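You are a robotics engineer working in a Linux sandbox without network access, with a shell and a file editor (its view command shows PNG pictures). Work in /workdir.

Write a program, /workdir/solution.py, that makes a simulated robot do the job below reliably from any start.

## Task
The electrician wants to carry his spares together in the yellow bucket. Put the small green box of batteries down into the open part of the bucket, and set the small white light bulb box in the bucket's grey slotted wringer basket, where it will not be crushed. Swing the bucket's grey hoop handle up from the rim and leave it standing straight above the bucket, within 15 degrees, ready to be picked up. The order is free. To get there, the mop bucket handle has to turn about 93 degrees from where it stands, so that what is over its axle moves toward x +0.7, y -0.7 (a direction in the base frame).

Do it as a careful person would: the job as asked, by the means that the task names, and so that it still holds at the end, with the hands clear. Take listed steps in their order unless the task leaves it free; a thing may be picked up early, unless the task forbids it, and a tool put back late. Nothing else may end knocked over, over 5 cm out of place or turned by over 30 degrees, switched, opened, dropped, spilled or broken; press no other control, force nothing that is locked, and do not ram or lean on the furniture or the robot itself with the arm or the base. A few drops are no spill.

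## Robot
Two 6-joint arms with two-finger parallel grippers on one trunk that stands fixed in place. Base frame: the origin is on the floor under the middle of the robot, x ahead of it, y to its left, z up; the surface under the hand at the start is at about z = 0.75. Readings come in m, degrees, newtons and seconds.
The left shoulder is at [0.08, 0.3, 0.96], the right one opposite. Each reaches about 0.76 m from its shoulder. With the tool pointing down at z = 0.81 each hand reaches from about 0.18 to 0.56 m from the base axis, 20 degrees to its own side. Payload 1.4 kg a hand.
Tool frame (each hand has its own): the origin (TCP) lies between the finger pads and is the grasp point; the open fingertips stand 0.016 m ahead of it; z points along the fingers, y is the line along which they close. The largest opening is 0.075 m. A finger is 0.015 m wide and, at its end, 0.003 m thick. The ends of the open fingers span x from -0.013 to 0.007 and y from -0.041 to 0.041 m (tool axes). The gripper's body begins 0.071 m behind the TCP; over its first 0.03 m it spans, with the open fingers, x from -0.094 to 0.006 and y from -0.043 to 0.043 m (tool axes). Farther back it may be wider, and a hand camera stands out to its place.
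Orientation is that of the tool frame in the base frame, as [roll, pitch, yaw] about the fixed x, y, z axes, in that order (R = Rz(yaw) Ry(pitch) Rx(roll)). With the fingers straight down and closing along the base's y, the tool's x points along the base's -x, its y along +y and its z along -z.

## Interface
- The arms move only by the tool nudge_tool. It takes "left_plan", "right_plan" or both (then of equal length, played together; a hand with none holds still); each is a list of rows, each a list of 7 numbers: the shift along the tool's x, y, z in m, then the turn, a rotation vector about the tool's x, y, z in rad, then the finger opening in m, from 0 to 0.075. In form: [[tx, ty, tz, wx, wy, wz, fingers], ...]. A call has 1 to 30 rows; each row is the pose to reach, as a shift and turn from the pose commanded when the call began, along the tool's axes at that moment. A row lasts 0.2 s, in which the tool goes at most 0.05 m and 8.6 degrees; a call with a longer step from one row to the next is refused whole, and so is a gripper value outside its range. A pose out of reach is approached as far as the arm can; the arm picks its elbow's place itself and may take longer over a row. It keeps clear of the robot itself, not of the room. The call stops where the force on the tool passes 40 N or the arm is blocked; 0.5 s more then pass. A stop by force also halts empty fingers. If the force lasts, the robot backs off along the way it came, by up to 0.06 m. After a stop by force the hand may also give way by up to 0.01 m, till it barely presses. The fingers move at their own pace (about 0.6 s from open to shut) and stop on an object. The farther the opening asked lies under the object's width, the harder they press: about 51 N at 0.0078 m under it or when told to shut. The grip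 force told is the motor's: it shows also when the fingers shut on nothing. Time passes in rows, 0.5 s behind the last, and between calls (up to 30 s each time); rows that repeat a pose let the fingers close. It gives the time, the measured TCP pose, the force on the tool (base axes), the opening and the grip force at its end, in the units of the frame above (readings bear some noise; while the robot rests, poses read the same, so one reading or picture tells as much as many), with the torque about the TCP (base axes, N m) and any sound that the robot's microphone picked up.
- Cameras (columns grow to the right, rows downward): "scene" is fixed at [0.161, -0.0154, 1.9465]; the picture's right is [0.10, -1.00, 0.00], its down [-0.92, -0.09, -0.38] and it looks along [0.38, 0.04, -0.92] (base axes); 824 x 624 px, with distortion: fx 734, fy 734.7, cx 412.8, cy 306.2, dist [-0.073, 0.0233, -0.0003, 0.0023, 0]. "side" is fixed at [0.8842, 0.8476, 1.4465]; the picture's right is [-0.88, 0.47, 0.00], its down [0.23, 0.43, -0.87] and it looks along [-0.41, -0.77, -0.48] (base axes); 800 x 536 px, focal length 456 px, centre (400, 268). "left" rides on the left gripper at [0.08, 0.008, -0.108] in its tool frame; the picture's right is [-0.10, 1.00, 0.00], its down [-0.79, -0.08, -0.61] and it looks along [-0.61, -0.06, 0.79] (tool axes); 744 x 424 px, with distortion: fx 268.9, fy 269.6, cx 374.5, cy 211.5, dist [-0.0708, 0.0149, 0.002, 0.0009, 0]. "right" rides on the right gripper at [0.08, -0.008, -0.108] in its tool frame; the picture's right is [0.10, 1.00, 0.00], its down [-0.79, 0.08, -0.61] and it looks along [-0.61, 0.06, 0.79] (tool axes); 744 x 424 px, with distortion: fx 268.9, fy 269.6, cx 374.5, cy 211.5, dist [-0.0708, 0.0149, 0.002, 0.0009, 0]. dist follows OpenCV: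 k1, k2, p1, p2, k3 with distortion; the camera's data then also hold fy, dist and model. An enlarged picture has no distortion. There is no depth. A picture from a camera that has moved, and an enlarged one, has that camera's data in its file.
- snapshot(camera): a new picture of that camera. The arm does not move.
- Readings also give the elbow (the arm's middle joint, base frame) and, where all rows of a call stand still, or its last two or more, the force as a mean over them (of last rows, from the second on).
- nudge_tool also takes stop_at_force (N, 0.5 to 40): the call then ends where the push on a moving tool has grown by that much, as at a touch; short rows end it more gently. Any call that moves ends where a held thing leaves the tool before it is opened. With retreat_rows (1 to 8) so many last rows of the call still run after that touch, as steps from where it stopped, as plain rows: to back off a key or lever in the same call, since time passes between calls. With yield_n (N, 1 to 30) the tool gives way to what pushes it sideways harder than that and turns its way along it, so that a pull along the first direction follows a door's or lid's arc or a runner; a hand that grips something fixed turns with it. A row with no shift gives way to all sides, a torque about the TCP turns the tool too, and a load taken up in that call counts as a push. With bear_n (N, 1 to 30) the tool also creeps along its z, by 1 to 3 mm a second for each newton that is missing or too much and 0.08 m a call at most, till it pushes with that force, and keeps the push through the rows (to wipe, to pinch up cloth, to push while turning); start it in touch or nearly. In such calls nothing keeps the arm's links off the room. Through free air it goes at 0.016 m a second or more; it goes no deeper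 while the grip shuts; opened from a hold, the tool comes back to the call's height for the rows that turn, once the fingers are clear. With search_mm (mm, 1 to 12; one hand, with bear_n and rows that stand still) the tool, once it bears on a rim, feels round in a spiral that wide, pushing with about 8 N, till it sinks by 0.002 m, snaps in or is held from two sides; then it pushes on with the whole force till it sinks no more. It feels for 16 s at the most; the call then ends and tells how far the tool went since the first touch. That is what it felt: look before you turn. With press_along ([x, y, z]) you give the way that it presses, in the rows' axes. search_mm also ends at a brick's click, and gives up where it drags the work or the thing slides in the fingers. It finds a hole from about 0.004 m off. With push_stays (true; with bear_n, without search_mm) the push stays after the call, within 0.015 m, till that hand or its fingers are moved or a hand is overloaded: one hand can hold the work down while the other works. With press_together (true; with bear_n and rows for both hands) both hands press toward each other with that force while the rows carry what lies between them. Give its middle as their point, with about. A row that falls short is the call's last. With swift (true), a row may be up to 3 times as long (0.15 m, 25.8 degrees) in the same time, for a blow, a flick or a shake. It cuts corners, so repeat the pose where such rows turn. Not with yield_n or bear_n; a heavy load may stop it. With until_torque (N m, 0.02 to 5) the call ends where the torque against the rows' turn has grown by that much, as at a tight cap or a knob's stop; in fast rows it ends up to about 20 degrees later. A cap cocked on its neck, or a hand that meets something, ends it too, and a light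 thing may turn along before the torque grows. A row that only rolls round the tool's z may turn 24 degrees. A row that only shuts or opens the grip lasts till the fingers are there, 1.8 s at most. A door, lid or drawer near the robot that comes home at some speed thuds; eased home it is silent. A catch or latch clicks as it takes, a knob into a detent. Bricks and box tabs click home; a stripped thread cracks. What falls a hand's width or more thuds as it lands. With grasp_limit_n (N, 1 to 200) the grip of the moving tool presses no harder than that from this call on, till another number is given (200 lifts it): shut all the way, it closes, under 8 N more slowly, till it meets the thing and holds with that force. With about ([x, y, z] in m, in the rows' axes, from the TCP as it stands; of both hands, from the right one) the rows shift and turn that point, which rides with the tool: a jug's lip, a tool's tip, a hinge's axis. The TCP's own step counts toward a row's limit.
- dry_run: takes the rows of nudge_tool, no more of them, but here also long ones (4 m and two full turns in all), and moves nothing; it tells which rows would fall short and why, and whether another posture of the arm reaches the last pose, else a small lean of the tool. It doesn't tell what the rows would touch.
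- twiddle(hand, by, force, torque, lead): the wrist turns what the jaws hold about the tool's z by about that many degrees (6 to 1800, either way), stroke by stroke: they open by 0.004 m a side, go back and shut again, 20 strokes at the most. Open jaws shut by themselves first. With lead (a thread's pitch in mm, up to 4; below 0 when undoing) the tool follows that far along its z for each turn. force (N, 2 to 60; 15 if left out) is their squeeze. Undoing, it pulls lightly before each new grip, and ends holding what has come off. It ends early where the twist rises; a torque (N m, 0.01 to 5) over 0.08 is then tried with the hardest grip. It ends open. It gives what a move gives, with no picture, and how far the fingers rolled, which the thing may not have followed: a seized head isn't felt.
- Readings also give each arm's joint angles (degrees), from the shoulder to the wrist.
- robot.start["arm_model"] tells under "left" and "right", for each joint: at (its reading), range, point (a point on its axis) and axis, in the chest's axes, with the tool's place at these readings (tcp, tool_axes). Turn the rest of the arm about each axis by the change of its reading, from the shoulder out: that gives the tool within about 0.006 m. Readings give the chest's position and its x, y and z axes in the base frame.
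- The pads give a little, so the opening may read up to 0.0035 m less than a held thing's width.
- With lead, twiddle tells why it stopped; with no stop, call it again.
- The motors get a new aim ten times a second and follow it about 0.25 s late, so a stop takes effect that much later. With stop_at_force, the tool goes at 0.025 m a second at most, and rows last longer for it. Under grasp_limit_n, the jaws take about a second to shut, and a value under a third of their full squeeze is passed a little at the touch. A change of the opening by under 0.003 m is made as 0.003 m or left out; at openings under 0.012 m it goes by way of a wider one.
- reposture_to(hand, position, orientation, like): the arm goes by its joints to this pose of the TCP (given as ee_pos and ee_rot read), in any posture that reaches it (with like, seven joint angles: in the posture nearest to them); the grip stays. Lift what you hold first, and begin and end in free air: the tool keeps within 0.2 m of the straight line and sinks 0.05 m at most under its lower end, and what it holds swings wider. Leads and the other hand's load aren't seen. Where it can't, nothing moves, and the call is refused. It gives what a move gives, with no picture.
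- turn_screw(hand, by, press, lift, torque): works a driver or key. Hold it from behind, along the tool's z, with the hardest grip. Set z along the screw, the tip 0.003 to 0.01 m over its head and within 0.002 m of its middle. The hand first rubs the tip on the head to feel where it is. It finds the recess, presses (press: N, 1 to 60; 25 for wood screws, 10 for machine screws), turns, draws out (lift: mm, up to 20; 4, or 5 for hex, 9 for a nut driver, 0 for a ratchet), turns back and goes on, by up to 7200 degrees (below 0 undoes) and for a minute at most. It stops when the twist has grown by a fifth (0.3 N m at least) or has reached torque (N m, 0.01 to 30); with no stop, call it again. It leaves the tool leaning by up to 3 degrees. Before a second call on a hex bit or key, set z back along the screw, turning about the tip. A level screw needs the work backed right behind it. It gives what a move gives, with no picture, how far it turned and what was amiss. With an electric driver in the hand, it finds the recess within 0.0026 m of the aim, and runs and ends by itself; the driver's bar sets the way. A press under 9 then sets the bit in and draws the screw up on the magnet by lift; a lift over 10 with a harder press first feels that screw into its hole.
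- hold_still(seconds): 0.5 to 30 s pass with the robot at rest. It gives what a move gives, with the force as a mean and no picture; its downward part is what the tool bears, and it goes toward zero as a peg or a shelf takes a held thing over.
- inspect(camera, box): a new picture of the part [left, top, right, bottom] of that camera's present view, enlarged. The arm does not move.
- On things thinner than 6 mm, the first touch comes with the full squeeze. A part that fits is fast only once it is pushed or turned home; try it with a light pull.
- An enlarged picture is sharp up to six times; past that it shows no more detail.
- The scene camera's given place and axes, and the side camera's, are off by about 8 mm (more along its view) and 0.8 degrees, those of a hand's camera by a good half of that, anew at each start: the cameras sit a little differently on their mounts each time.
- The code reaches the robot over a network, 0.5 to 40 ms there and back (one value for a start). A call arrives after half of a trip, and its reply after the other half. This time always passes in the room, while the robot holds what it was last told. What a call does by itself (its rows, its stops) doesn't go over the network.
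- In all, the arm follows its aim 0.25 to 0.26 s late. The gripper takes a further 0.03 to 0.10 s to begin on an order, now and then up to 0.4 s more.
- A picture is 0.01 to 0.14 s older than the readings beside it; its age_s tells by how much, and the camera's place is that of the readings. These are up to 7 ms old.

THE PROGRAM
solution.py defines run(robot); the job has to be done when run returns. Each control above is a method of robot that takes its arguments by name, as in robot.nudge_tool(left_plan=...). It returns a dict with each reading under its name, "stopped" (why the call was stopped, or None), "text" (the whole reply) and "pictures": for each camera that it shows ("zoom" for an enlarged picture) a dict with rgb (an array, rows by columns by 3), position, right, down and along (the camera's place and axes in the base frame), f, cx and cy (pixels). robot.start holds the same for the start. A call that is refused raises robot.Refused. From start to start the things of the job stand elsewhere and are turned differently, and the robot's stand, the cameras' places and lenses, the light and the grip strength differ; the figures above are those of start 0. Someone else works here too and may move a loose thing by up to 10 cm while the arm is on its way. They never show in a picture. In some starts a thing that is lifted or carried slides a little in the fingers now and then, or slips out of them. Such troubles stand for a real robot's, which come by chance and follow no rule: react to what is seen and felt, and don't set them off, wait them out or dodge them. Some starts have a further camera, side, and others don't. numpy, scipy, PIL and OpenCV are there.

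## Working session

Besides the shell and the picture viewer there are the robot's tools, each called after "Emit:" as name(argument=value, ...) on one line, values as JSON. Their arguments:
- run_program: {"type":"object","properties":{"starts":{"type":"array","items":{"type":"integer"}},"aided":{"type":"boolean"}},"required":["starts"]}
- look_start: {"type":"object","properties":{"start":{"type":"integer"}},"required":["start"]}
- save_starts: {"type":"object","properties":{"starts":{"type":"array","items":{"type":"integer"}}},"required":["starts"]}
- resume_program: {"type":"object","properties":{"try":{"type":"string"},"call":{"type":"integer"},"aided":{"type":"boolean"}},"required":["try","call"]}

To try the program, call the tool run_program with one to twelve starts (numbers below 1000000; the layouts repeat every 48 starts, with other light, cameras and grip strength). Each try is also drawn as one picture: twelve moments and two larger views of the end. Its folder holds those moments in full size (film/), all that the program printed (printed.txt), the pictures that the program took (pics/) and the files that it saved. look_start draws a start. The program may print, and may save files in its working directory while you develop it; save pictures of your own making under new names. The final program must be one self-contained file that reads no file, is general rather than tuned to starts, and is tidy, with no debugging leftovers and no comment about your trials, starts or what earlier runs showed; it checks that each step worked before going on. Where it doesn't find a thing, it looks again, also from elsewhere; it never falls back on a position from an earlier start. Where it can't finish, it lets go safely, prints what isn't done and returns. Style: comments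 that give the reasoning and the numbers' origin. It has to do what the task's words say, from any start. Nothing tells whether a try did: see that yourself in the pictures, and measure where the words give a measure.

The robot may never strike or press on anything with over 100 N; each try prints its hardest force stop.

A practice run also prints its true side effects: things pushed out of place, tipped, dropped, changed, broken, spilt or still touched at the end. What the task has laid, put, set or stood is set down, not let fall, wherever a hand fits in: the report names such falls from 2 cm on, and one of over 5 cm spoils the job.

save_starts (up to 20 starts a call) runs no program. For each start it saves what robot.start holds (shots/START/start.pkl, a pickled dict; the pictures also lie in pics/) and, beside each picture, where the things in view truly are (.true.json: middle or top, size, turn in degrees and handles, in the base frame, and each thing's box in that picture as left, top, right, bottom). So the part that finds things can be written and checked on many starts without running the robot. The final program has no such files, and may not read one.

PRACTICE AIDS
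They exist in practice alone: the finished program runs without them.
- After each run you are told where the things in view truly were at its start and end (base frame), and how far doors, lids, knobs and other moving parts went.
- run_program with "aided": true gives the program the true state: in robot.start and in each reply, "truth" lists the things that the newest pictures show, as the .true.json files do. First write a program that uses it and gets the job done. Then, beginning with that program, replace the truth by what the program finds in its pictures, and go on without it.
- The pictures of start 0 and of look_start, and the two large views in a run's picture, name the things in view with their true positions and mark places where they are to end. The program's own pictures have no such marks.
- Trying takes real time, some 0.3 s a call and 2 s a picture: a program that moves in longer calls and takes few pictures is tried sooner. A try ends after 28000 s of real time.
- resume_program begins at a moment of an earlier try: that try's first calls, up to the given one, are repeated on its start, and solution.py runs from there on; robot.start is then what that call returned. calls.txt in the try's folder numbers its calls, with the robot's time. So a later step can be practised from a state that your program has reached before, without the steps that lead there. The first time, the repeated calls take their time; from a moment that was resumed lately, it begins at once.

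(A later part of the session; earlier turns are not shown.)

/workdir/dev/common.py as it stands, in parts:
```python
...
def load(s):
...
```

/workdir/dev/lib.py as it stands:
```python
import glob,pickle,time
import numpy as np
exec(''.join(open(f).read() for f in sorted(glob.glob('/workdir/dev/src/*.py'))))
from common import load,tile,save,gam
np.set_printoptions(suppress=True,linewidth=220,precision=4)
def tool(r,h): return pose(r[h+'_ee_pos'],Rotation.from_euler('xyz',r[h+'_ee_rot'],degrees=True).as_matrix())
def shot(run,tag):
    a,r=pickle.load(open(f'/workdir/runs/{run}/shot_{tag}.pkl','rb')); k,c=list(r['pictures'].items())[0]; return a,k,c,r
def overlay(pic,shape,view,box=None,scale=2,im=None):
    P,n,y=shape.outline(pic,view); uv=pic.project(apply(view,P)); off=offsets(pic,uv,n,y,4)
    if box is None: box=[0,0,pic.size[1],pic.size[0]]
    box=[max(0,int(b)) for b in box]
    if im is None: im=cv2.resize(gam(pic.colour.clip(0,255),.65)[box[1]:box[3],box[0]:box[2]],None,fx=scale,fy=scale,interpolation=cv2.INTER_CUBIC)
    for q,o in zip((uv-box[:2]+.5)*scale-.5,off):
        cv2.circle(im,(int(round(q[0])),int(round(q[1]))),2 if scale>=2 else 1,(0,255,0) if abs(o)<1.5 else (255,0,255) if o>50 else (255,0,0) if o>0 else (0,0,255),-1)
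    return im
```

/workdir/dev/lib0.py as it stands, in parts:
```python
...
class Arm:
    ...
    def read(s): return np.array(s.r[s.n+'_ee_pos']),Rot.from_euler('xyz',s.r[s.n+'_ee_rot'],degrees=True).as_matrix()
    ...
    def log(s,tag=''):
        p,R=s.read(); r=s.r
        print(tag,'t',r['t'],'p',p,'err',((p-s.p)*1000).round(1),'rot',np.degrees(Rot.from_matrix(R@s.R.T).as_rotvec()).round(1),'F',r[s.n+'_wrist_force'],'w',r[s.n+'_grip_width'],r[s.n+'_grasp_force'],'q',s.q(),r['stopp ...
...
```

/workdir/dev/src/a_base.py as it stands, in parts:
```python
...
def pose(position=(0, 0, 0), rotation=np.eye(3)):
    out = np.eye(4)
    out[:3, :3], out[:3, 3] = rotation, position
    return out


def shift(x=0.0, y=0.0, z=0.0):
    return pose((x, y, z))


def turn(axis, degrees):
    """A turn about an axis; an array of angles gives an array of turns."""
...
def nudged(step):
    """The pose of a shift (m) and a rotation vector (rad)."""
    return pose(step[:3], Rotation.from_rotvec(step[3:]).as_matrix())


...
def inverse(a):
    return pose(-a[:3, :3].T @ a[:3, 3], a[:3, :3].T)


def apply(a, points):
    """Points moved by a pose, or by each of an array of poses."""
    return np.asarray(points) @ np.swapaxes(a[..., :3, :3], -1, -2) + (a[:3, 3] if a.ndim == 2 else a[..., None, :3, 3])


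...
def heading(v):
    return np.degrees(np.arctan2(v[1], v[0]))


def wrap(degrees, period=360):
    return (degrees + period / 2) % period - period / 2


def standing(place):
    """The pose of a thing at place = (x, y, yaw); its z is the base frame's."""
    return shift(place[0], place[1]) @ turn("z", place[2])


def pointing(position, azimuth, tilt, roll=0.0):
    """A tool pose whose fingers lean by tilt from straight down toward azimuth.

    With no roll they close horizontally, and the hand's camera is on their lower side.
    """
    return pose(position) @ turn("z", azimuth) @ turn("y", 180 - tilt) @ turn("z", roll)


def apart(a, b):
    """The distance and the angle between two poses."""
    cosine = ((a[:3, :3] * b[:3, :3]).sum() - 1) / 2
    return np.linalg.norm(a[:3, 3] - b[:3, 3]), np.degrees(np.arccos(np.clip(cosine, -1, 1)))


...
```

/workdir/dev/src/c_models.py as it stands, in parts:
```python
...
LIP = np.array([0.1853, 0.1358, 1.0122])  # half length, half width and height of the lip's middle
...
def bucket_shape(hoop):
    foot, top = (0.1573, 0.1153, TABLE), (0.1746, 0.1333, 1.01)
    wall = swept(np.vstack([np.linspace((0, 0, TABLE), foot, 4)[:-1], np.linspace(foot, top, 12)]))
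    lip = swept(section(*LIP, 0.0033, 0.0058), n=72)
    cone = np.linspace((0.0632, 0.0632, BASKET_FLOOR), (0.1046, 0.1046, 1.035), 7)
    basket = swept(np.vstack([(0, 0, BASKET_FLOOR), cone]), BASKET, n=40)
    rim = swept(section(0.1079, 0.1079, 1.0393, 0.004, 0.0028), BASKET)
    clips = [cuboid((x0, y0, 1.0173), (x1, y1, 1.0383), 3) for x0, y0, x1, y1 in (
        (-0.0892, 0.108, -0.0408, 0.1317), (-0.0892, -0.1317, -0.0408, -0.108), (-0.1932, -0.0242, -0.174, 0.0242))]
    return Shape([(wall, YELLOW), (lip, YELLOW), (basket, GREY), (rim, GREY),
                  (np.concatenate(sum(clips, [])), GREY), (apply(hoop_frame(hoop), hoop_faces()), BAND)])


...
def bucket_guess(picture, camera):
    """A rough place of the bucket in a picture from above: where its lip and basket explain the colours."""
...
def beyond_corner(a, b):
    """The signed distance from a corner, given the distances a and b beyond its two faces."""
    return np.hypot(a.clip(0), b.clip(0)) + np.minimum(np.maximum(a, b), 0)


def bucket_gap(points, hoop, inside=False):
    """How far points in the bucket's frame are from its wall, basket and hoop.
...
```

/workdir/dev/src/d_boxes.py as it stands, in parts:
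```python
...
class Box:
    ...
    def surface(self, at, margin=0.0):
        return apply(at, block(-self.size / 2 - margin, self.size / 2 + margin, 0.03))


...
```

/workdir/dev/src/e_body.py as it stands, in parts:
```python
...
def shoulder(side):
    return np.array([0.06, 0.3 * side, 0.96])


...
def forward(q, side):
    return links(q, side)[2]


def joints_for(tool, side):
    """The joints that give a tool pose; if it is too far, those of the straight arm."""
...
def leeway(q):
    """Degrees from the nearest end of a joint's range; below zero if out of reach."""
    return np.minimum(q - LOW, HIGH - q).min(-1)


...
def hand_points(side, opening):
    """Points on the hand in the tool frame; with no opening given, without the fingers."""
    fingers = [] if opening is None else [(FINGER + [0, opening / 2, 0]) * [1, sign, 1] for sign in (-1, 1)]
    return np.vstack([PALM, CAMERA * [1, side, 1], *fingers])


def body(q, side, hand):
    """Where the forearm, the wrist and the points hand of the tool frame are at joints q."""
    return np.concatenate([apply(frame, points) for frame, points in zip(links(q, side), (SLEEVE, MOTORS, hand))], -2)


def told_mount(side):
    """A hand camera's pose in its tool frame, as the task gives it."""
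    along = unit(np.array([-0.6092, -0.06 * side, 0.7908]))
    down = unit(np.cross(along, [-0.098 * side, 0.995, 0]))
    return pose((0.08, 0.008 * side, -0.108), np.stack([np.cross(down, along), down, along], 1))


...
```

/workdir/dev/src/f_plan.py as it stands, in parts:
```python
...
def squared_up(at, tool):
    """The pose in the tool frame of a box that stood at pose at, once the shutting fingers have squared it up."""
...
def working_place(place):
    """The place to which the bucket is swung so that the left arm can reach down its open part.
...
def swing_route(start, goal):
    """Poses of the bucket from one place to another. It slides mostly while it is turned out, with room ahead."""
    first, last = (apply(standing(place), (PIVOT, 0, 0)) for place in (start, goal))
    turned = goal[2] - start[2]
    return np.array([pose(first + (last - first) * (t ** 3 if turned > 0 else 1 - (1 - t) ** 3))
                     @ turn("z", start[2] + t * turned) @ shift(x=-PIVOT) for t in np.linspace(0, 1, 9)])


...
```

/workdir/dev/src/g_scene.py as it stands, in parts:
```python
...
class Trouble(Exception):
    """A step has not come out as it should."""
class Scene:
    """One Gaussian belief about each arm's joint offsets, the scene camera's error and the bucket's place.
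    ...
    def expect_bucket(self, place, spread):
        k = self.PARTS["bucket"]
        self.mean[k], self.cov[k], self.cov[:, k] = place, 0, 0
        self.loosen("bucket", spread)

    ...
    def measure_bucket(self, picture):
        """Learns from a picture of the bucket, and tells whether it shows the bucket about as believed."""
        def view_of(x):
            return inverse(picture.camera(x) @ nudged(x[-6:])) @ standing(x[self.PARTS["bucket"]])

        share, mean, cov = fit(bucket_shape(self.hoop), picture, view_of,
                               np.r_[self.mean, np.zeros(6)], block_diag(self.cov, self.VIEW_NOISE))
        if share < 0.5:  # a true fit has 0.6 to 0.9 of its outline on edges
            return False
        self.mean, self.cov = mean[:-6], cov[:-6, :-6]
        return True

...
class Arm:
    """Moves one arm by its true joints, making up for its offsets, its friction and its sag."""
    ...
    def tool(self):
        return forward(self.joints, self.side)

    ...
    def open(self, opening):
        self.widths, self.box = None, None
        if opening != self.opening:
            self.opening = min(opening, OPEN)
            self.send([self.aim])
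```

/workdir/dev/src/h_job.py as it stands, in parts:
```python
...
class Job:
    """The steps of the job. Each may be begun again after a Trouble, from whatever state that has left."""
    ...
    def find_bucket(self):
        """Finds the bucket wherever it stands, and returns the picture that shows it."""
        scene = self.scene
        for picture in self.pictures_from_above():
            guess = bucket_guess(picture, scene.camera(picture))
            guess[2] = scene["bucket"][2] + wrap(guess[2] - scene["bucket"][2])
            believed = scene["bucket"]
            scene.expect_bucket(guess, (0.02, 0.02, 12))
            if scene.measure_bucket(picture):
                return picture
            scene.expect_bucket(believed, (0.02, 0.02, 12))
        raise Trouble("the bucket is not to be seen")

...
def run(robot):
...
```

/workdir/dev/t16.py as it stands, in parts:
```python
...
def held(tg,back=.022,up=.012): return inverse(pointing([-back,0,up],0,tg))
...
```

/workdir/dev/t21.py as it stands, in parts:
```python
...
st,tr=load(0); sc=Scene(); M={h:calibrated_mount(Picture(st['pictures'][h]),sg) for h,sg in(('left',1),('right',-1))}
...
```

View /workdir/dev/a.png

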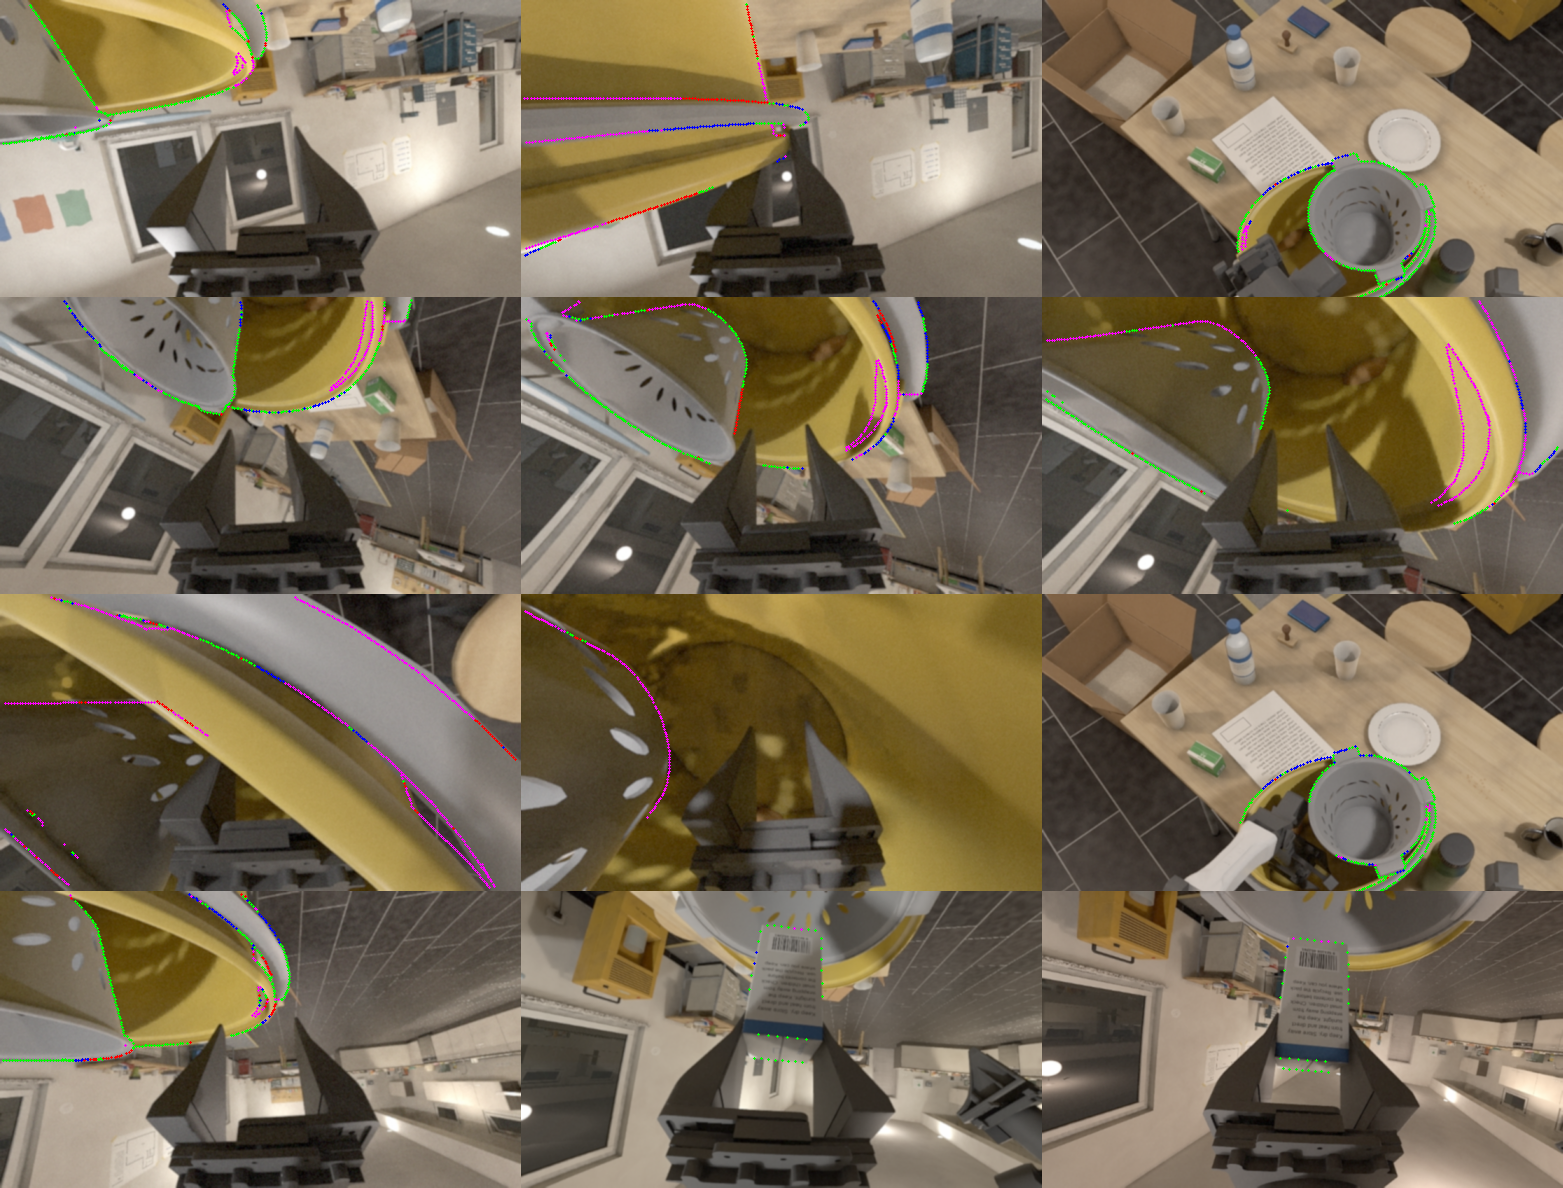

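```bash
cd /workdir/dev; python - <<'E'
s=open('src/c_models.py').read()
s=s.replace("np.linspace(foot, top, 12)]))","np.linspace(foot, top, 12), LIP]))")
open('src/c_models.py','w').write(s)
s=open('src/h_job.py').read()
old=s[s.index("            guess = bucket_guess(picture"):s.index('        raise Trouble("the bucket is not to be seen")')]
new='''            believed, guess = scene["bucket"], bucket_guess(picture, scene.camera(picture))
            guess[2] = believed[2] + wrap(guess[2] - believed[2])
            for place in (guess, believed):
                scene.expect_bucket(place, (0.02, 0.02, 12))
                if scene.measure_bucket(picture):
                    return picture
'''
s=s.replace(old,new)
open('src/h_job.py','w').write(s)
s=open('src/g_scene.py').read()
s=s.replace("if share < 0.5:  # a true fit has 0.6 to 0.9 of its outline on edges","if share < (0.55 if picture.fixed else 0.45):  # a true fit has 0.6 to 0.9 of its outline on edges")
open('src/g_scene.py','w').write(s)
E
OMP_NUM_THREADS=1 python t21.py
cat > dry.py <<'E'
# offline check of the job's logic against an ideal robot with ideal perception
import sys,faulthandler,lib
from lib import *
class Refused(Exception): pass
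class R:
    Refused=Refused
    def __init__(s,k,move=None):
        s.start,tr=load(k); s.st={a:b for a,b in s.start.items() if a not in('pictures','arm_model')}; s.st.update(stopped=None,text=''); s.rows=s.calls=s.pics=0
        s.B=np.r_[tr['mop bucket']['centre'][:2],45.]; s.B0=s.B.copy(); s.hoop=93; s.cmd={h:tool(s.st,h) for h in('left','right')}
        s.box={b:pose(tr[b.name]['centre'])@turn('z',tr[b.name]['yaw']) for b in (BATTERY,BULB)}; s.held={'left':None,'right':None}; s.notes={}; s.tag=''
        F=standing(s.B); s.obst={n:(apply(F,(u,v,0))[:2],r,z) for n,u,v,r,z in (('flask',-.204,-.107,.042,.978),('cup',.55,.13,.036,.845),('bottle',.55,-.1,.035,.96),('mug',-.303,-.364,.06,.842))}
        s.inb={}
    def note(s,k,v):
        k=s.tag+':'+k; s.notes[k]=min(s.notes.get(k,9),v)
    def nudge_tool(s,grasp_limit_n=None,**kw):
        s.calls+=1
        for h,sg in(('left',1),('right',-1)):
            if h+'_plan' not in kw: continue
            rows=kw[h+'_plan']; assert 1<=len(rows)<=30; T0=last=s.cmd[h]
            for r in rows:
                T=T0@nudged(np.array(r[:6])); d,a=apart(T,last); last=T; s.rows+=1; assert d<.0501 and a<8.61,(d,a); assert 0<=r[6]<=.075
                q=joints_for(T,sg); assert apart(forward(q,sg),T)[0]<1e-4
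                if leeway(q)<2: s.note('leeway',leeway(q)/1e3)
                w=r[6]; H=s.held[h]
                if w>0: s.held[h]=H=None
                elif H is None and grasp_limit_n:
                    for b,at in s.box.items():
                        if apart(at,T)[0]<.05: H=(b,squared_up(at,T),b.size[1])
                    loc=apply(inverse(standing(s.B)),T[:3,3])
                    if H is None: H=('lip',inverse(T)@standing(s.B),.014) if grasp_limit_n>100 else ('hoop',None,.008)
                    s.held[h]=H
                if H:
                    w=H[2]
                    if H[0]=='lip': F=T@H[1]; s.B=np.r_[F[:2,3],heading(F[:3,0])]
                    elif H[0]=='hoop':
                        loc=apply(inverse(standing(s.B))@T,(0,0,.008)); s.hoop=np.degrees(np.arctan2(loc[1],loc[2]-.996))
                    else: s.box[H[0]]=T@H[1]
                pts=[hand_points(sg,None if s.tag in('swing','raise_hoop') else w)]+([H[0].surface(H[1])] if H and H[0] in s.box else [])
                P=body(q,sg,np.vstack(pts)); g=bucket_gap(apply(inverse(standing(s.B)),P),s.hoop).min()
                if g<.01: s.note('bucket',g)
                for n,(c,rad,z) in s.obst.items():
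                    g=beyond_corner(np.linalg.norm(P[:,:2]-c,axis=1)-rad,P[:,2]-z).min()
                    if g<.02: s.note(n,g)
                g=body(q,sg,hand_points(sg,w))[:,2].min()-.75
                if g<.004: s.note('table',g)
                for b,at in s.box.items():
                    if not(H and H[0] is b) and s.tag not in('handle','lower','put_back'):
                        g=(np.abs(apply(inverse(at),P))-b.size/2).max(1).min()
                        if g<.012: s.note(b.name,g)
            s.cmd[h]=T; s.st=dict(s.st); s.st[h+'_ee_pos']=list(T[:3,3]); s.st[h+'_ee_rot']=list(Rotation.from_matrix(T[:3,:3]).as_euler('xyz',degrees=True)); s.st[h+'_grip_width']=w
        return s.st
class P:
    fixed=True
    def camera(s,x): return np.eye(4)
    def hide(s,p): pass
def cnt(*a): r.pics+=1; return P()
lib.calibrated_mount=lambda p,s:told_mount(s); lib.Picture=lambda *a,**k:P(); Arm.look=cnt; Job.overview=cnt
lib.bucket_guess=lambda p,c:r.B.copy(); lib.hoop_angle=lambda p,v:r.hoop
def mb(s,p): s.mean[18:]=r.B; return True
Scene.measure_bucket=mb; Scene.hide_bucket=lambda s,p:p
Box.candidates=lambda s,*a:[(.8,r.box[s])]; Box.close_up=lambda s,*a:r.box[s]; Job.enlarged=lambda s,b,p,at:[(.8,at)]
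_open=Arm.open
def op(s,w):
    _open(s,w)
    if w==0:
        at=r.box[BATTERY]; radial=heading(at[:3,3]-shoulder(1)); ask=wrap(heading(at[:3,0])-radial+10,180)-10; sense=-np.sign(ask); F=standing((*at[:2,3],radial+ask)); Pv=shift(.009,.02*sense)
        r.box[BATTERY]=F@Pv@turn('z',sense*np.clip(abs(ask),15,40))@inverse(Pv)@shift(z=.78); r.log.append('push')
Arm.open=op
_d=lib.descent
def de(*a):
    p,c=_d(*a); r.log.append('clr %.0f'%(c*1e3)); return p,c
lib.descent=de
def tagged(n):
    f=getattr(Job,n)
    def g(*a,**k):
        old,r.tag=r.tag,n
        if n in('put_back','swing'): r.log.append(n)
        try: return f(*a,**k)
        finally: r.tag=old
    setattr(Job,n,g)
for n in 'calibrate find_bucket find_box handle put_back lower swing raise_hoop park'.split(): tagged(n)
def one(k,prep=None):
    global r
    faulthandler.dump_traceback_later(100,exit=True); r=R(k); r.log=[]
    if prep: prep(r)
    lib.print=lambda *a:r.log.append(' '.join(a)[:90] if not a[0].startswith('Done') else 'OK'); run(r)
    print(k,r.log,'rows',r.rows,'calls',r.calls,'pics',r.pics,{k:round(v*1e3) for k,v in r.notes.items()},flush=True); faulthandler.cancel_dump_traceback_later()
if __name__=='__main__':
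    for k in eval(sys.argv[1]): one(k)
E
OMP_NUM_THREADS=1 timeout 500 python dry.py "[0,3,18,22,34]"
```

```text
True 0.9041095890410958 [ 0.5787 -0.0161 45.4558]
pre45 True 0.85 [ 0.5854 -0.0275 45.0571] [-0.3 -0.4 -0.1 -0.6 -1.2 -5.2] 0.5s
grip45 True 0.75 [ 0.5871 -0.0286 44.9981] [-0.3 -0.3  0.1 -1.  -1.7 -5.4] 0.5s
a True 0.94 [  0.5305  -0.0006 114.0416] [-0.3 -0.2  0.1 -1.  -1.7 -5.4] 0.7s
in0 True 0.80 [  0.5293  -0.0028 114.429 ] [-0.2 -0.3 -0.1 -1.  -2.2 -6. ] 0.5s
in3 True 0.68 [  0.5296  -0.0044 114.353 ] [-0.4 -0.4 -0.1 -1.1 -2.4 -6. ] 0.5s
in6 True 0.59 [  0.5298  -0.0043 114.3386] [-0.3 -0.4 -0.1 -1.1 -2.3 -5.9] 0.5s
in9 False 0.35 [  0.5298  -0.0043 114.3386] [-0.3 -0.4 -0.1 -1.1 -2.3 -5.9] 0.5s
in12 False 0.44 [  0.5298  -0.0043 114.3386] [-0.3 -0.4 -0.1 -1.1 -2.3 -5.9] 0.3s
deep True 0.95 [  0.5303  -0.0032 114.1197] [-0.3 -0.4 -0.1 -1.1 -2.3 -5.9] 0.6s
pre114 True 0.84 [  0.5309  -0.004  114.051 ] [-0.3 -0.3  0.1 -1.3 -2.5 -5.7] 0.5s
[ 0.0012  0.      0.0034 -0.0279  0.0175  0.0013] 0.8823529411764706 [0.5606]
[-0.0047  0.0004 -0.0024 -0.0098 -0.0394  0.0037] 0.84375 [0.5838]
0 ['clr 20', 'push', 'swing', 'Trouble with putting the battery box in the bucket: the bucket does not follow the hand.', 'swing', 'Trouble with putting the battery box in the bucket: the bucket does not follow the hand.', 'swing', 'Trouble with putting the battery box in the bucket: the bucket does not follow the hand.', 'swing', 'Trouble with putting the battery box in the bucket: the bucket does not follow the hand.', 'swing', 'Trouble with putting the battery box in the bucket: the bucket does not follow the hand.', 'Not done: putting the battery box in the bucket.', 'swing'] rows 1285 calls 243 pics 71 {'swing:bucket': 8}
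3 ['clr 20', 'Trouble with setting the bulb box in the basket: the hand is held up 0.152 m over the floo', 'clr 20', 'swing', 'Trouble with putting the battery box in the bucket: the bucket does not follow the hand.', 'swing', 'Trouble with putting the battery box in the bucket: the bucket does not follow the hand.', 'swing', 'Trouble with putting the battery box in the bucket: the bucket does not follow the hand.', 'swing', 'Trouble with putting the battery box in the bucket: the bucket does not follow the hand.', 'swing', 'Trouble with putting the battery box in the bucket: the bucket does not follow the hand.', 'Not done: putting the battery box in the bucket.', 'swing'] rows 1226 calls 219 pics 71 {'find_bucket:flask': 18, 'swing:bucket': 2}
18 ['clr 19', 'Trouble with setting the bulb box in the basket: the hand is held up 0.152 m over the floo', 'clr 19', 'swing', 'Trouble with putting the battery box in the bucket: the bucket does not follow the hand.', 'swing', 'Trouble with putting the battery box in the bucket: the bucket does not follow the hand.', 'swing', 'Trouble with putting the battery box in the bucket: the bucket does not follow the hand.', 'swing', 'Trouble with putting the battery box in the bucket: the bucket does not follow the hand.', 'swing', 'Trouble with putting the battery box in the bucket: the bucket does not follow the hand.', 'Not done: putting the battery box in the bucket.', 'swing'] rows 1314 calls 236 pics 71 {'swing:leeway': 0, 'swing:bucket': -4}
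22 ['clr 22', 'swing', 'Trouble with putting the battery box in the bucket: the bucket does not follow the hand.', 'swing', 'Trouble with putting the battery box in the bucket: the bucket does not follow the hand.', 'swing', 'Trouble with putting the battery box in the bucket: the bucket does not follow the hand.', 'swing', 'Trouble with putting the battery box in the bucket: the bucket does not follow the hand.', 'swing', 'Trouble with putting the battery box in the bucket: the bucket does not follow the hand.', 'Not done: putting the battery box in the bucket.', 'swing'] rows 1241 calls 230 pics 69 {}
34 ['clr 19', 'Trouble with setting the bulb box in the basket: the hand is held up 0.152 m over the floo', 'clr 19', 'push', 'swing', 'Trouble with putting the battery box in the bucket: the bucket does not follow the hand.', 'swing', 'Trouble with putting the battery box in the bucket: the bucket does not follow the hand.', 'swing', 'Trouble with putting the battery box in the bucket: the bucket does not follow the hand.', 'swing', 'Trouble with putting the battery box in the bucket: the bucket does not follow the hand.', 'swing', 'Trouble with putting the battery box in the bucket: the bucket does not follow the hand.', 'Not done: putting the battery box in the bucket.', 'swing'] rows 1352 calls 249 pics 73 {'swing:leeway': 0, 'swing:bucket': -4}
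```

```bash
cd /workdir/dev; python - <<'E'
s=open('dry.py').read()
s=s.replace("        s.inb={}\n","        rng=np.random.default_rng(k); s.f=Arm.FRICTION*rng.uniform(.9,1.3,6); s.q={h:joints_for(s.cmd[h],sg) for h,sg in(('left',1),('right',-1))}\n")
s=s.replace("                if leeway(q)<2:","                C=T; H=s.held[h]; q=q+np.array([0,.3,.3,.2,0,0])*(3.5 if H and H[0] is BATTERY and s.box[BATTERY][2,3]>.782 else 1); q=s.q[h]=np.clip(s.q[h],q-s.f,q+s.f); T=forward(q,sg)\n                if leeway(q)<2:")
s=s.replace("s.cmd[h]=T; s.st","s.cmd[h]=C; s.st")
open('dry.py','w').write(s)
E
OMP_NUM_THREADS=1 timeout 500 python dry.py "[0,3,18,22,34]"
```

```text
0 ['clr 22', 'push', 'swing', 'clr 9', 'swing', 'OK'] rows 717 calls 120 pics 40 {'lower:bucket': 6}
3 ['clr 22', 'swing', 'clr 9', 'swing', 'OK'] rows 701 calls 112 pics 38 {'find_bucket:flask': 16, 'swing:bucket': 5, 'lower:bucket': 6}
18 ['clr 20', 'swing', 'clr 9', 'swing', 'OK'] rows 705 calls 111 pics 38 {'swing:leeway': 1, 'swing:bucket': -5, 'lower:bucket': 7, 'find_bucket:bucket': 8}
22 ['clr 22', 'swing', 'clr 9', 'swing', 'OK'] rows 699 calls 112 pics 38 {'handle:leeway': 2, 'lower:bucket': 6}
34 ['clr 21', 'push', 'swing', 'clr 9', 'swing', 'OK'] rows 733 calls 122 pics 40 {'swing:leeway': 1, 'swing:bucket': -5, 'lower:bucket': 7, 'find_bucket:bucket': 8}
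```

```bash
cd /workdir/dev; export OMP_NUM_THREADS=1; (timeout 550 python dry.py "range(0,24)" > o1.txt 2>&1 &) ; time timeout 550 python dry.py "range(24,48)" > o2.txt 2>&1; sleep 5; cat o1.txt o2.txt
```

```text
0 ['clr 22', 'push', 'swing', 'clr 9', 'swing', 'OK'] rows 717 calls 120 pics 40 {'lower:bucket': 6}
1 ['clr 22', 'swing', 'clr 9', 'swing', 'OK'] rows 693 calls 110 pics 36 {'find_bucket:flask': 17, 'swing:bucket': 7, 'lower:bucket': 6}
2 ['clr 21', 'swing', 'clr 9', 'swing', 'OK'] rows 700 calls 111 pics 38 {'lower:bucket': 7, 'swing:bucket': 4}
3 ['clr 22', 'swing', 'clr 9', 'swing', 'OK'] rows 701 calls 112 pics 38 {'find_bucket:flask': 16, 'swing:bucket': 5, 'lower:bucket': 6}
4 ['clr 21', 'push', 'swing', 'clr 9', 'swing', 'OK'] rows 728 calls 122 pics 40 {'find_bucket:flask': 17, 'swing:bucket': 5, 'lower:bucket': 6}
5 ['clr 22', 'swing', 'clr 9', 'swing', 'OK'] rows 713 calls 112 pics 38 {'lower:bucket': 8, 'swing:leeway': 1, 'swing:bucket': 2}
6 ['clr 22', 'swing', 'clr 9', 'swing', 'OK'] rows 684 calls 111 pics 38 {'find_bucket:flask': 17, 'swing:bucket': 7, 'lower:bucket': 6}
7 ['clr 22', 'push', 'swing', 'clr 9', 'swing', 'OK'] rows 723 calls 121 pics 40 {'find_bucket:flask': 15, 'swing:bucket': 8, 'lower:bucket': 6}
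8 ['clr 22', 'swing', 'clr 9', 'swing', 'OK'] rows 692 calls 112 pics 38 {'find_bucket:flask': 14, 'swing:bucket': 7, 'lower:bucket': 6}
9 ['clr 21', 'swing', 'clr 9', 'swing', 'OK'] rows 689 calls 112 pics 38 {'lower:bucket': 6}
10 ['clr 21', 'push', 'push', 'swing', 'clr 8', 'swing', 'OK'] rows 754 calls 130 pics 42 {'lower:bucket': 6}
11 ['clr 22', 'push', 'swing', 'clr 9', 'swing', 'OK'] rows 737 calls 120 pics 40 {'find_bucket:flask': 17, 'swing:bucket': -2, 'lower:bucket': 8, 'swing:leeway': 1}
12 ['clr 21', 'swing', 'clr 9', 'swing', 'OK'] rows 681 calls 112 pics 38 {'lower:bucket': 6}
13 ['clr 21', 'swing', 'clr 9', 'swing', 'OK'] rows 688 calls 112 pics 38 {'lower:bucket': 7}
14 ['clr 21', 'push', 'swing', 'clr 9', 'swing', 'OK'] rows 718 calls 120 pics 40 {'lower:bucket': 6}
15 ['clr 22', 'swing', 'clr 9', 'swing', 'OK'] rows 710 calls 112 pics 38 {'find_bucket:flask': 17, 'swing:bucket': -3, 'lower:bucket': 8, 'swing:leeway': 1, 'find_bucket:bucket': 3}
16 ['clr 22', 'put_back', 'swing', 'clr 9', 'swing', 'OK'] rows 723 calls 122 pics 40 {'handle:bucket': 9, 'lower:bucket': 6, 'swing:leeway': 1, 'find_bucket:bucket': 10}
17 ['clr 22', 'push', 'swing', 'clr 9', 'swing', 'OK'] rows 717 calls 120 pics 40 {'find_bucket:flask': 16, 'swing:bucket': 6, 'lower:bucket': 6}
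18 ['clr 20', 'swing', 'clr 9', 'swing', 'OK'] rows 705 calls 111 pics 38 {'swing:leeway': 1, 'swing:bucket': -5, 'lower:bucket': 7, 'find_bucket:bucket': 8}
19 ['clr 22', 'swing', 'clr 9', 'swing', 'OK'] rows 701 calls 112 pics 38 {'find_bucket:flask': 17, 'swing:bucket': 1, 'lower:bucket': 8, 'swing:leeway': 1, 'find_bucket:bucket': 3}
20 ['clr 22', 'push', 'swing', 'clr 9', 'swing', 'OK'] rows 723 calls 120 pics 40 {'find_bucket:flask': 15, 'swing:bucket': 8, 'lower:bucket': 6}
21 ['clr 21', 'push', 'swing', 'clr 9', 'swing', 'OK'] rows 722 calls 120 pics 40 {'lower:bucket': 6}
22 ['clr 22', 'swing', 'clr 9', 'swing', 'OK'] rows 699 calls 112 pics 38 {'handle:leeway': 2, 'lower:bucket': 6}
23 ['clr 22', 'swing', 'clr 9', 'swing', 'OK'] rows 689 calls 111 pics 38 {'lower:cup': 18, 'lower:bucket': 6}
24 ['clr 22', 'swing', 'clr 9', 'swing', 'OK'] rows 683 calls 111 pics 38 {'lower:bucket': 6}
25 ['clr 22', 'swing', 'clr 9', 'swing', 'OK'] rows 701 calls 111 pics 38 {'lower:bucket': 7, 'swing:bucket': -7, 'swing:leeway': 1}
26 ['clr 22', 'push', 'swing', 'clr 9', 'swing', 'OK'] rows 729 calls 121 pics 40 {'lower:bucket': 6}
27 ['clr 22', 'swing', 'clr 9', 'swing', 'OK'] rows 703 calls 111 pics 38 {'lower:bucket': 7, 'swing:leeway': 1, 'swing:bucket': 1}
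28 ['clr 21', 'push', 'swing', 'clr 9', 'swing', 'OK'] rows 719 calls 121 pics 40 {'lower:bucket': 7}
29 ['clr 21', 'swing', 'clr 9', 'swing', 'OK'] rows 694 calls 111 pics 38 {'handle:leeway': 2, 'lower:bucket': 6}
30 ['clr 22', 'swing', 'clr 9', 'swing', 'OK'] rows 677 calls 111 pics 38 {'lower:bucket': 6}
31 ['clr 21', 'swing', 'clr 9', 'swing', 'OK'] rows 695 calls 111 pics 38 {'lower:bucket': 6}
32 ['clr 21', 'swing', 'clr 9', 'swing', 'OK'] rows 689 calls 111 pics 38 {'lower:bucket': 6}
33 ['clr 21', 'swing', 'clr 9', 'swing', 'OK'] rows 709 calls 111 pics 38 {'swing:leeway': 1, 'swing:bucket': -6, 'lower:bucket': 8, 'find_bucket:bucket': 7}
34 ['clr 21', 'push', 'swing', 'clr 9', 'swing', 'OK'] rows 733 calls 122 pics 40 {'swing:leeway': 1, 'swing:bucket': -5, 'lower:bucket': 7, 'find_bucket:bucket': 8}
35 ['clr 21', 'push', 'swing', 'clr 9', 'swing', 'OK'] rows 739 calls 120 pics 40 {'lower:bucket': 8, 'swing:leeway': 1, 'swing:bucket': 0, 'find_bucket:bucket': 10}
36 ['clr 21', 'push', 'swing', 'clr 9', 'swing', 'OK'] rows 720 calls 120 pics 40 {'handle:cup': 19, 'lower:cup': 14, 'lower:bucket': 6}
37 ['clr 22', 'swing', 'clr 9', 'swing', 'OK'] rows 696 calls 112 pics 38 {'find_bucket:flask': 17, 'swing:bucket': -3, 'lower:bucket': 7, 'swing:leeway': 1, 'find_bucket:bucket': 4}
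38 ['clr 21', 'push', 'swing', 'clr 8', 'swing', 'OK'] rows 720 calls 120 pics 40 {'lower:bucket': 6, 'swing:leeway': 1, 'swing:bucket': 7, 'find_bucket:bucket': 10}
39 ['clr 22', 'push', 'swing', 'clr 9', 'swing', 'OK'] rows 714 calls 120 pics 40 {'lower:bucket': 6}
40 ['clr 21', 'swing', 'clr 9', 'swing', 'OK'] rows 688 calls 112 pics 38 {'find_bucket:flask': 19, 'swing:bucket': 6, 'lower:bucket': 7}
41 ['clr 22', 'swing', 'clr 9', 'swing', 'OK'] rows 681 calls 111 pics 38 {'lower:bucket': 6}
42 ['clr 21', 'swing', 'clr 9', 'swing', 'OK'] rows 688 calls 111 pics 38 {'lower:bucket': 6}
43 ['clr 22', 'swing', 'clr 9', 'swing', 'OK'] rows 709 calls 112 pics 38 {'lower:bucket': 7, 'swing:leeway': 1, 'swing:bucket': 1}
44 ['clr 21', 'swing', 'clr 9', 'swing', 'OK'] rows 680 calls 111 pics 38 {'lower:bucket': 6}
45 ['clr 21', 'swing', 'clr 9', 'swing', 'OK'] rows 683 calls 111 pics 38 {'lower:bucket': 6}
46 ['clr 22', 'swing', 'clr 9', 'swing', 'OK'] rows 705 calls 112 pics 38 {'find_bucket:flask': 18, 'swing:bucket': -5, 'handle:leeway': 2, 'lower:bucket': 7, 'swing:leeway': 1}
47 ['clr 21', 'push', 'swing', 'clr 9', 'swing', 'OK'] rows 728 calls 121 pics 40 {'lower:bucket': 6}
real	1m45.161s
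user	1m30.510s
sys	0m13.420s
```

```bash
cd /workdir/dev; export OMP_NUM_THREADS=1; cat > t22.py <<'E'
from lib import *
for c in ((.542,-.059),(.577,-.095),(.613,-.059),(.648,-.024),(.613,.012)):
    B=np.r_[c,45.]; W=working_place(B); route=swing_route(B,W); print(c,W)
    for normal in range(-10,51,10):
        o=[]
        for tilt in range(45,81,5):
            a, b = LIP[:2] - 0.0035; t = np.arctan(b / a * np.tan(np.radians(normal)))
            pinch = pointing((a * np.cos(t), b * np.sin(t), LIP[2] + 0.002), normal - 90, tilt)
            tools = np.concatenate([route @ pinch, shift(z=0.04) @ route[[0, -1]] @ pinch])
            q=np.array([joints_for(T,1) for T in tools]); L=np.minimum(q-LOW,HIGH-q); k=np.unravel_index(L.argmin(),L.shape)
            g=min(bucket_gap(apply(inverse(R),body(qq,1,hand_points(1,None))),93).min() for R,qq in zip(route,q))
            o.append('%3.0f(j%d@%2d)%3.0f'%(L.min(),k[1]+1,k[0],g*1e3))
        print('%3d'%normal,' | '.join(o))
E
python t22.py
```

```text
(0.542, -0.059) [  0.5045  -0.0499 107.7902]
-10  -8(j3@ 0)  9 |  -8(j3@ 0) 12 |  -8(j3@ 0) 15 |  -8(j3@ 0) 18 |  -8(j3@ 0) 19 |  -8(j3@ 9) 15 |  17(j3@ 9)  9 |  30(j3@ 9)  4
  0  -8(j3@ 0) 19 |  -8(j3@ 0) 23 |  -8(j3@ 0) 26 |  -8(j3@ 9) 27 |  10(j3@ 9) 21 |  27(j3@ 9) 15 |  28(j5@ 8)  9 |  26(j5@ 8)  5
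 10  -8(j3@ 0) 28 |  -8(j3@ 0) 33 |  -8(j3@ 9) 32 |  16(j3@ 9) 27 |  26(j5@ 8) 21 |  21(j5@ 8) 15 |  17(j5@ 8)  9 |  13(j5@ 8)  3
 20  -8(j3@ 0) 37 |  -8(j3@ 9) 37 |  10(j4@10) 32 |  12(j4@10) 27 |  14(j4@10) 21 |  15(j5@ 8) 15 |  10(j5@ 8)  9 |   5(j5@ 8)  3
 30 -13(j4@10) 41 | -14(j4@10) 37 | -15(j4@10) 32 | -17(j4@10) 27 | -20(j4@10) 21 | -25(j4@10) 15 | -33(j4@10)  9 | -44(j4@10)  3
 40 -40(j4@10) 35 | -44(j4@10) 34 | -48(j4@10) 28 | -52(j4@10) 26 | -57(j4@10) 21 | -63(j4@10) 15 | -70(j4@10)  5 | -78(j4@10) -2
 50 -49(j4@10) 30 | -53(j4@10) 30 | -57(j4@10) 24 | -61(j4@10) 19 | -66(j4@10) 13 | -71(j4@10)  7 | -77(j4@10)  3 | -83(j4@10) -6
(0.577, -0.095) [  0.5336  -0.0684 108.1193]
-10  -8(j3@ 0)  8 |  -8(j3@ 0)  8 |  -8(j3@ 0)  1 |  -8(j3@ 0)  3 |  -8(j3@ 0)  5 |  -8(j3@ 0)  6 |  -8(j3@ 0)  5 |  -8(j3@ 9)  4
  0  -8(j3@ 0)  8 |  -8(j3@ 0)  7 |  -8(j3@ 0) 11 |  -8(j3@ 0) 13 |  -8(j3@ 0) 15 |  -8(j3@ 9) 15 |   3(j3@ 9)  9 |  22(j3@ 9)  5
 10  -8(j3@ 0) 12 |  -8(j3@ 0) 16 |  -8(j3@ 0) 20 |  -8(j3@ 0) 23 |  -8(j3@ 9) 21 |  15(j3@ 9) 15 |  17(j5@ 8)  9 |  13(j5@ 8)  3
 20  -8(j3@ 0) 19 |  -8(j3@ 0) 24 |  -8(j3@ 0) 28 |  -8(j3@ 9) 27 |  12(j4@10) 21 |  15(j4@10) 15 |  10(j5@ 8)  9 |   5(j5@ 8)  3
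 30 -29(j4@10) 27 | -25(j4@10) 31 | -25(j4@10) 32 | -26(j4@10) 27 | -28(j4@10) 21 | -33(j4@10) 15 | -42(j4@10)  9 | -56(j4@10)  1
 40 -39(j4@10) 32 | -41(j4@10) 34 | -45(j4@10) 28 | -49(j4@10) 21 | -54(j4@10) 15 | -60(j4@10)  9 | -67(j4@10)  5 | -76(j4@10) -3
 50 -47(j4@10) 27 | -50(j4@10) 20 | -54(j4@10) 14 | -59(j4@10)  7 | -64(j4@10)  2 | -69(j4@10) -3 | -75(j4@10) -4 | -81(j4@10) -5
(0.613, -0.059) [  0.5626  -0.0277 112.895 ]
-10  -8(j3@ 0)  7 |  -8(j3@ 0)  6 |  -8(j3@ 0)  6 |  -8(j3@ 0)  3 |  -8(j3@ 0) -3 |  -8(j3@ 0) -2 |  -8(j3@ 0) -3 |  -8(j3@ 0) -0
  0  -8(j3@ 0)  9 |  -8(j3@ 0)  7 |  -8(j3@ 0)  2 |  -8(j3@ 0)  5 |  -8(j3@ 0)  6 |  -8(j3@ 0)  7 |  -8(j3@ 0)  7 |  -8(j3@ 9)  5
 10  -8(j3@ 0)  7 |  -8(j3@ 0)  8 |  -8(j3@ 0) 11 |  -8(j3@ 0) 14 |  -8(j3@ 0) 16 |  -8(j3@ 9) 15 |   6(j3@ 9)  9 |  13(j5@ 8)  3
 20  -8(j3@ 0) 11 |  -8(j3@ 0) 16 |  -8(j3@ 0) 20 |  -8(j3@ 0) 22 |  -8(j3@ 9) 21 |  14(j3@ 9) 15 |  10(j5@ 8)  9 |   5(j5@ 8)  3
 30 -29(j4@10) 18 | -25(j4@10) 23 | -25(j4@10) 27 | -26(j4@10) 27 | -28(j4@10) 21 | -33(j4@10) 15 | -42(j4@10)  9 | -56(j4@10)  1
 40 -39(j4@10) 26 | -41(j4@10) 30 | -45(j4@10) 28 | -49(j4@10) 21 | -54(j4@10) 15 | -60(j4@10)  9 | -67(j4@10)  5 | -76(j4@10) -2
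 50 -47(j4@10) 27 | -50(j4@10) 20 | -54(j4@10) 14 | -59(j4@10)  7 | -64(j4@10)  2 | -69(j4@10) -3 | -75(j4@10) -4 | -81(j4@10) -5
(0.648, -0.024) [  0.5878   0.0149 117.6264]
-10  -8(j3@ 0) 10 |  -8(j3@ 0)  9 |  -8(j3@ 0)  6 |  -8(j3@ 0)  1 |  -8(j3@ 0)  2 |  -8(j3@ 0)  0 |  -8(j3@ 0) -4 |  -8(j3@ 0) -6
  0  -8(j3@ 0)  9 |  -8(j3@ 0)  7 |  -8(j3@ 0)  7 |  -8(j3@ 0)  3 |  -8(j3@ 0) -2 |  -8(j3@ 0) -1 |  -8(j3@ 0) -2 |  -8(j3@ 0) -0
 10  -8(j3@ 0)  9 |  -8(j3@ 0)  8 |  -8(j3@ 0)  2 |  -8(j3@ 0)  5 |  -8(j3@ 0)  7 |  -8(j3@ 0)  8 |  -8(j3@ 0)  7 |  -8(j3@ 9)  3
 20  -8(j3@ 0)  8 |  -8(j3@ 0)  7 |  -8(j3@ 0) 11 |  -8(j3@ 0) 14 |  -8(j3@ 0) 15 |  -8(j3@ 9) 15 |   4(j3@ 9)  9 |   5(j5@ 8)  3
 30 -29(j4@10) 10 | -25(j4@10) 15 | -25(j4@10) 19 | -25(j4@10) 21 | -28(j4@10) 21 | -33(j4@10) 15 | -42(j4@10)  9 | -56(j4@10)  1
 40 -39(j4@10) 17 | -41(j4@10) 22 | -45(j4@10) 25 | -49(j4@10) 21 | -54(j4@10) 15 | -60(j4@10)  9 | -67(j4@10)  5 | -76(j4@10) -1
 50 -47(j4@10) 23 | -50(j4@10) 20 | -54(j4@10) 14 | -59(j4@10)  8 | -64(j4@10)  2 | -69(j4@10) -3 | -75(j4@10) -5 | -81(j4@10) -7
(0.613, 0.012) [  0.57     0.0188 117.1243]
-10  -8(j3@ 0)  3 |  -8(j3@ 0)  2 |  -8(j3@ 0) -3 |  -8(j3@ 0) -3 |  -8(j3@ 0) -1 |  -8(j3@ 0)  1 |  -8(j3@ 0)  1 |  -8(j3@ 0)  1
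  0  -8(j3@ 0)  0 |  -8(j3@ 0)  2 |  -8(j3@ 0)  5 |  -8(j3@ 0)  8 |  -8(j3@ 0) 10 |  -8(j3@ 0) 10 |  -8(j3@ 9)  9 |   1(j3@ 9)  5
 10  -8(j3@ 0)  8 |  -8(j3@ 0) 12 |  -8(j3@ 0) 16 |  -8(j3@ 0) 18 |  -8(j3@ 0) 20 |  -8(j3@ 9) 15 |  17(j5@ 8)  9 |  13(j5@ 8)  3
 20  -8(j3@ 0) 17 |  -8(j3@ 0) 21 |  -8(j3@ 0) 25 |  -8(j3@ 9) 27 |   7(j3@ 9) 21 |  15(j5@ 8) 15 |  10(j5@ 8)  9 |   5(j5@ 8)  3
 30 -17(j4@10) 25 | -17(j4@10) 30 | -18(j4@10) 32 | -20(j4@10) 27 | -23(j4@10) 21 | -28(j4@10) 15 | -36(j4@10)  9 | -47(j4@10)  2
 40 -40(j4@10) 33 | -43(j4@10) 34 | -46(j4@10) 28 | -50(j4@10) 26 | -55(j4@10) 21 | -61(j4@10) 14 | -69(j4@10)  4 | -77(j4@10)  0
 50 -48(j4@10) 30 | -51(j4@10) 26 | -55(j4@10) 20 | -60(j4@10) 15 | -65(j4@10)  9 | -70(j4@10)  4 | -76(j4@10)  1 | -82(j4@10) -5
```

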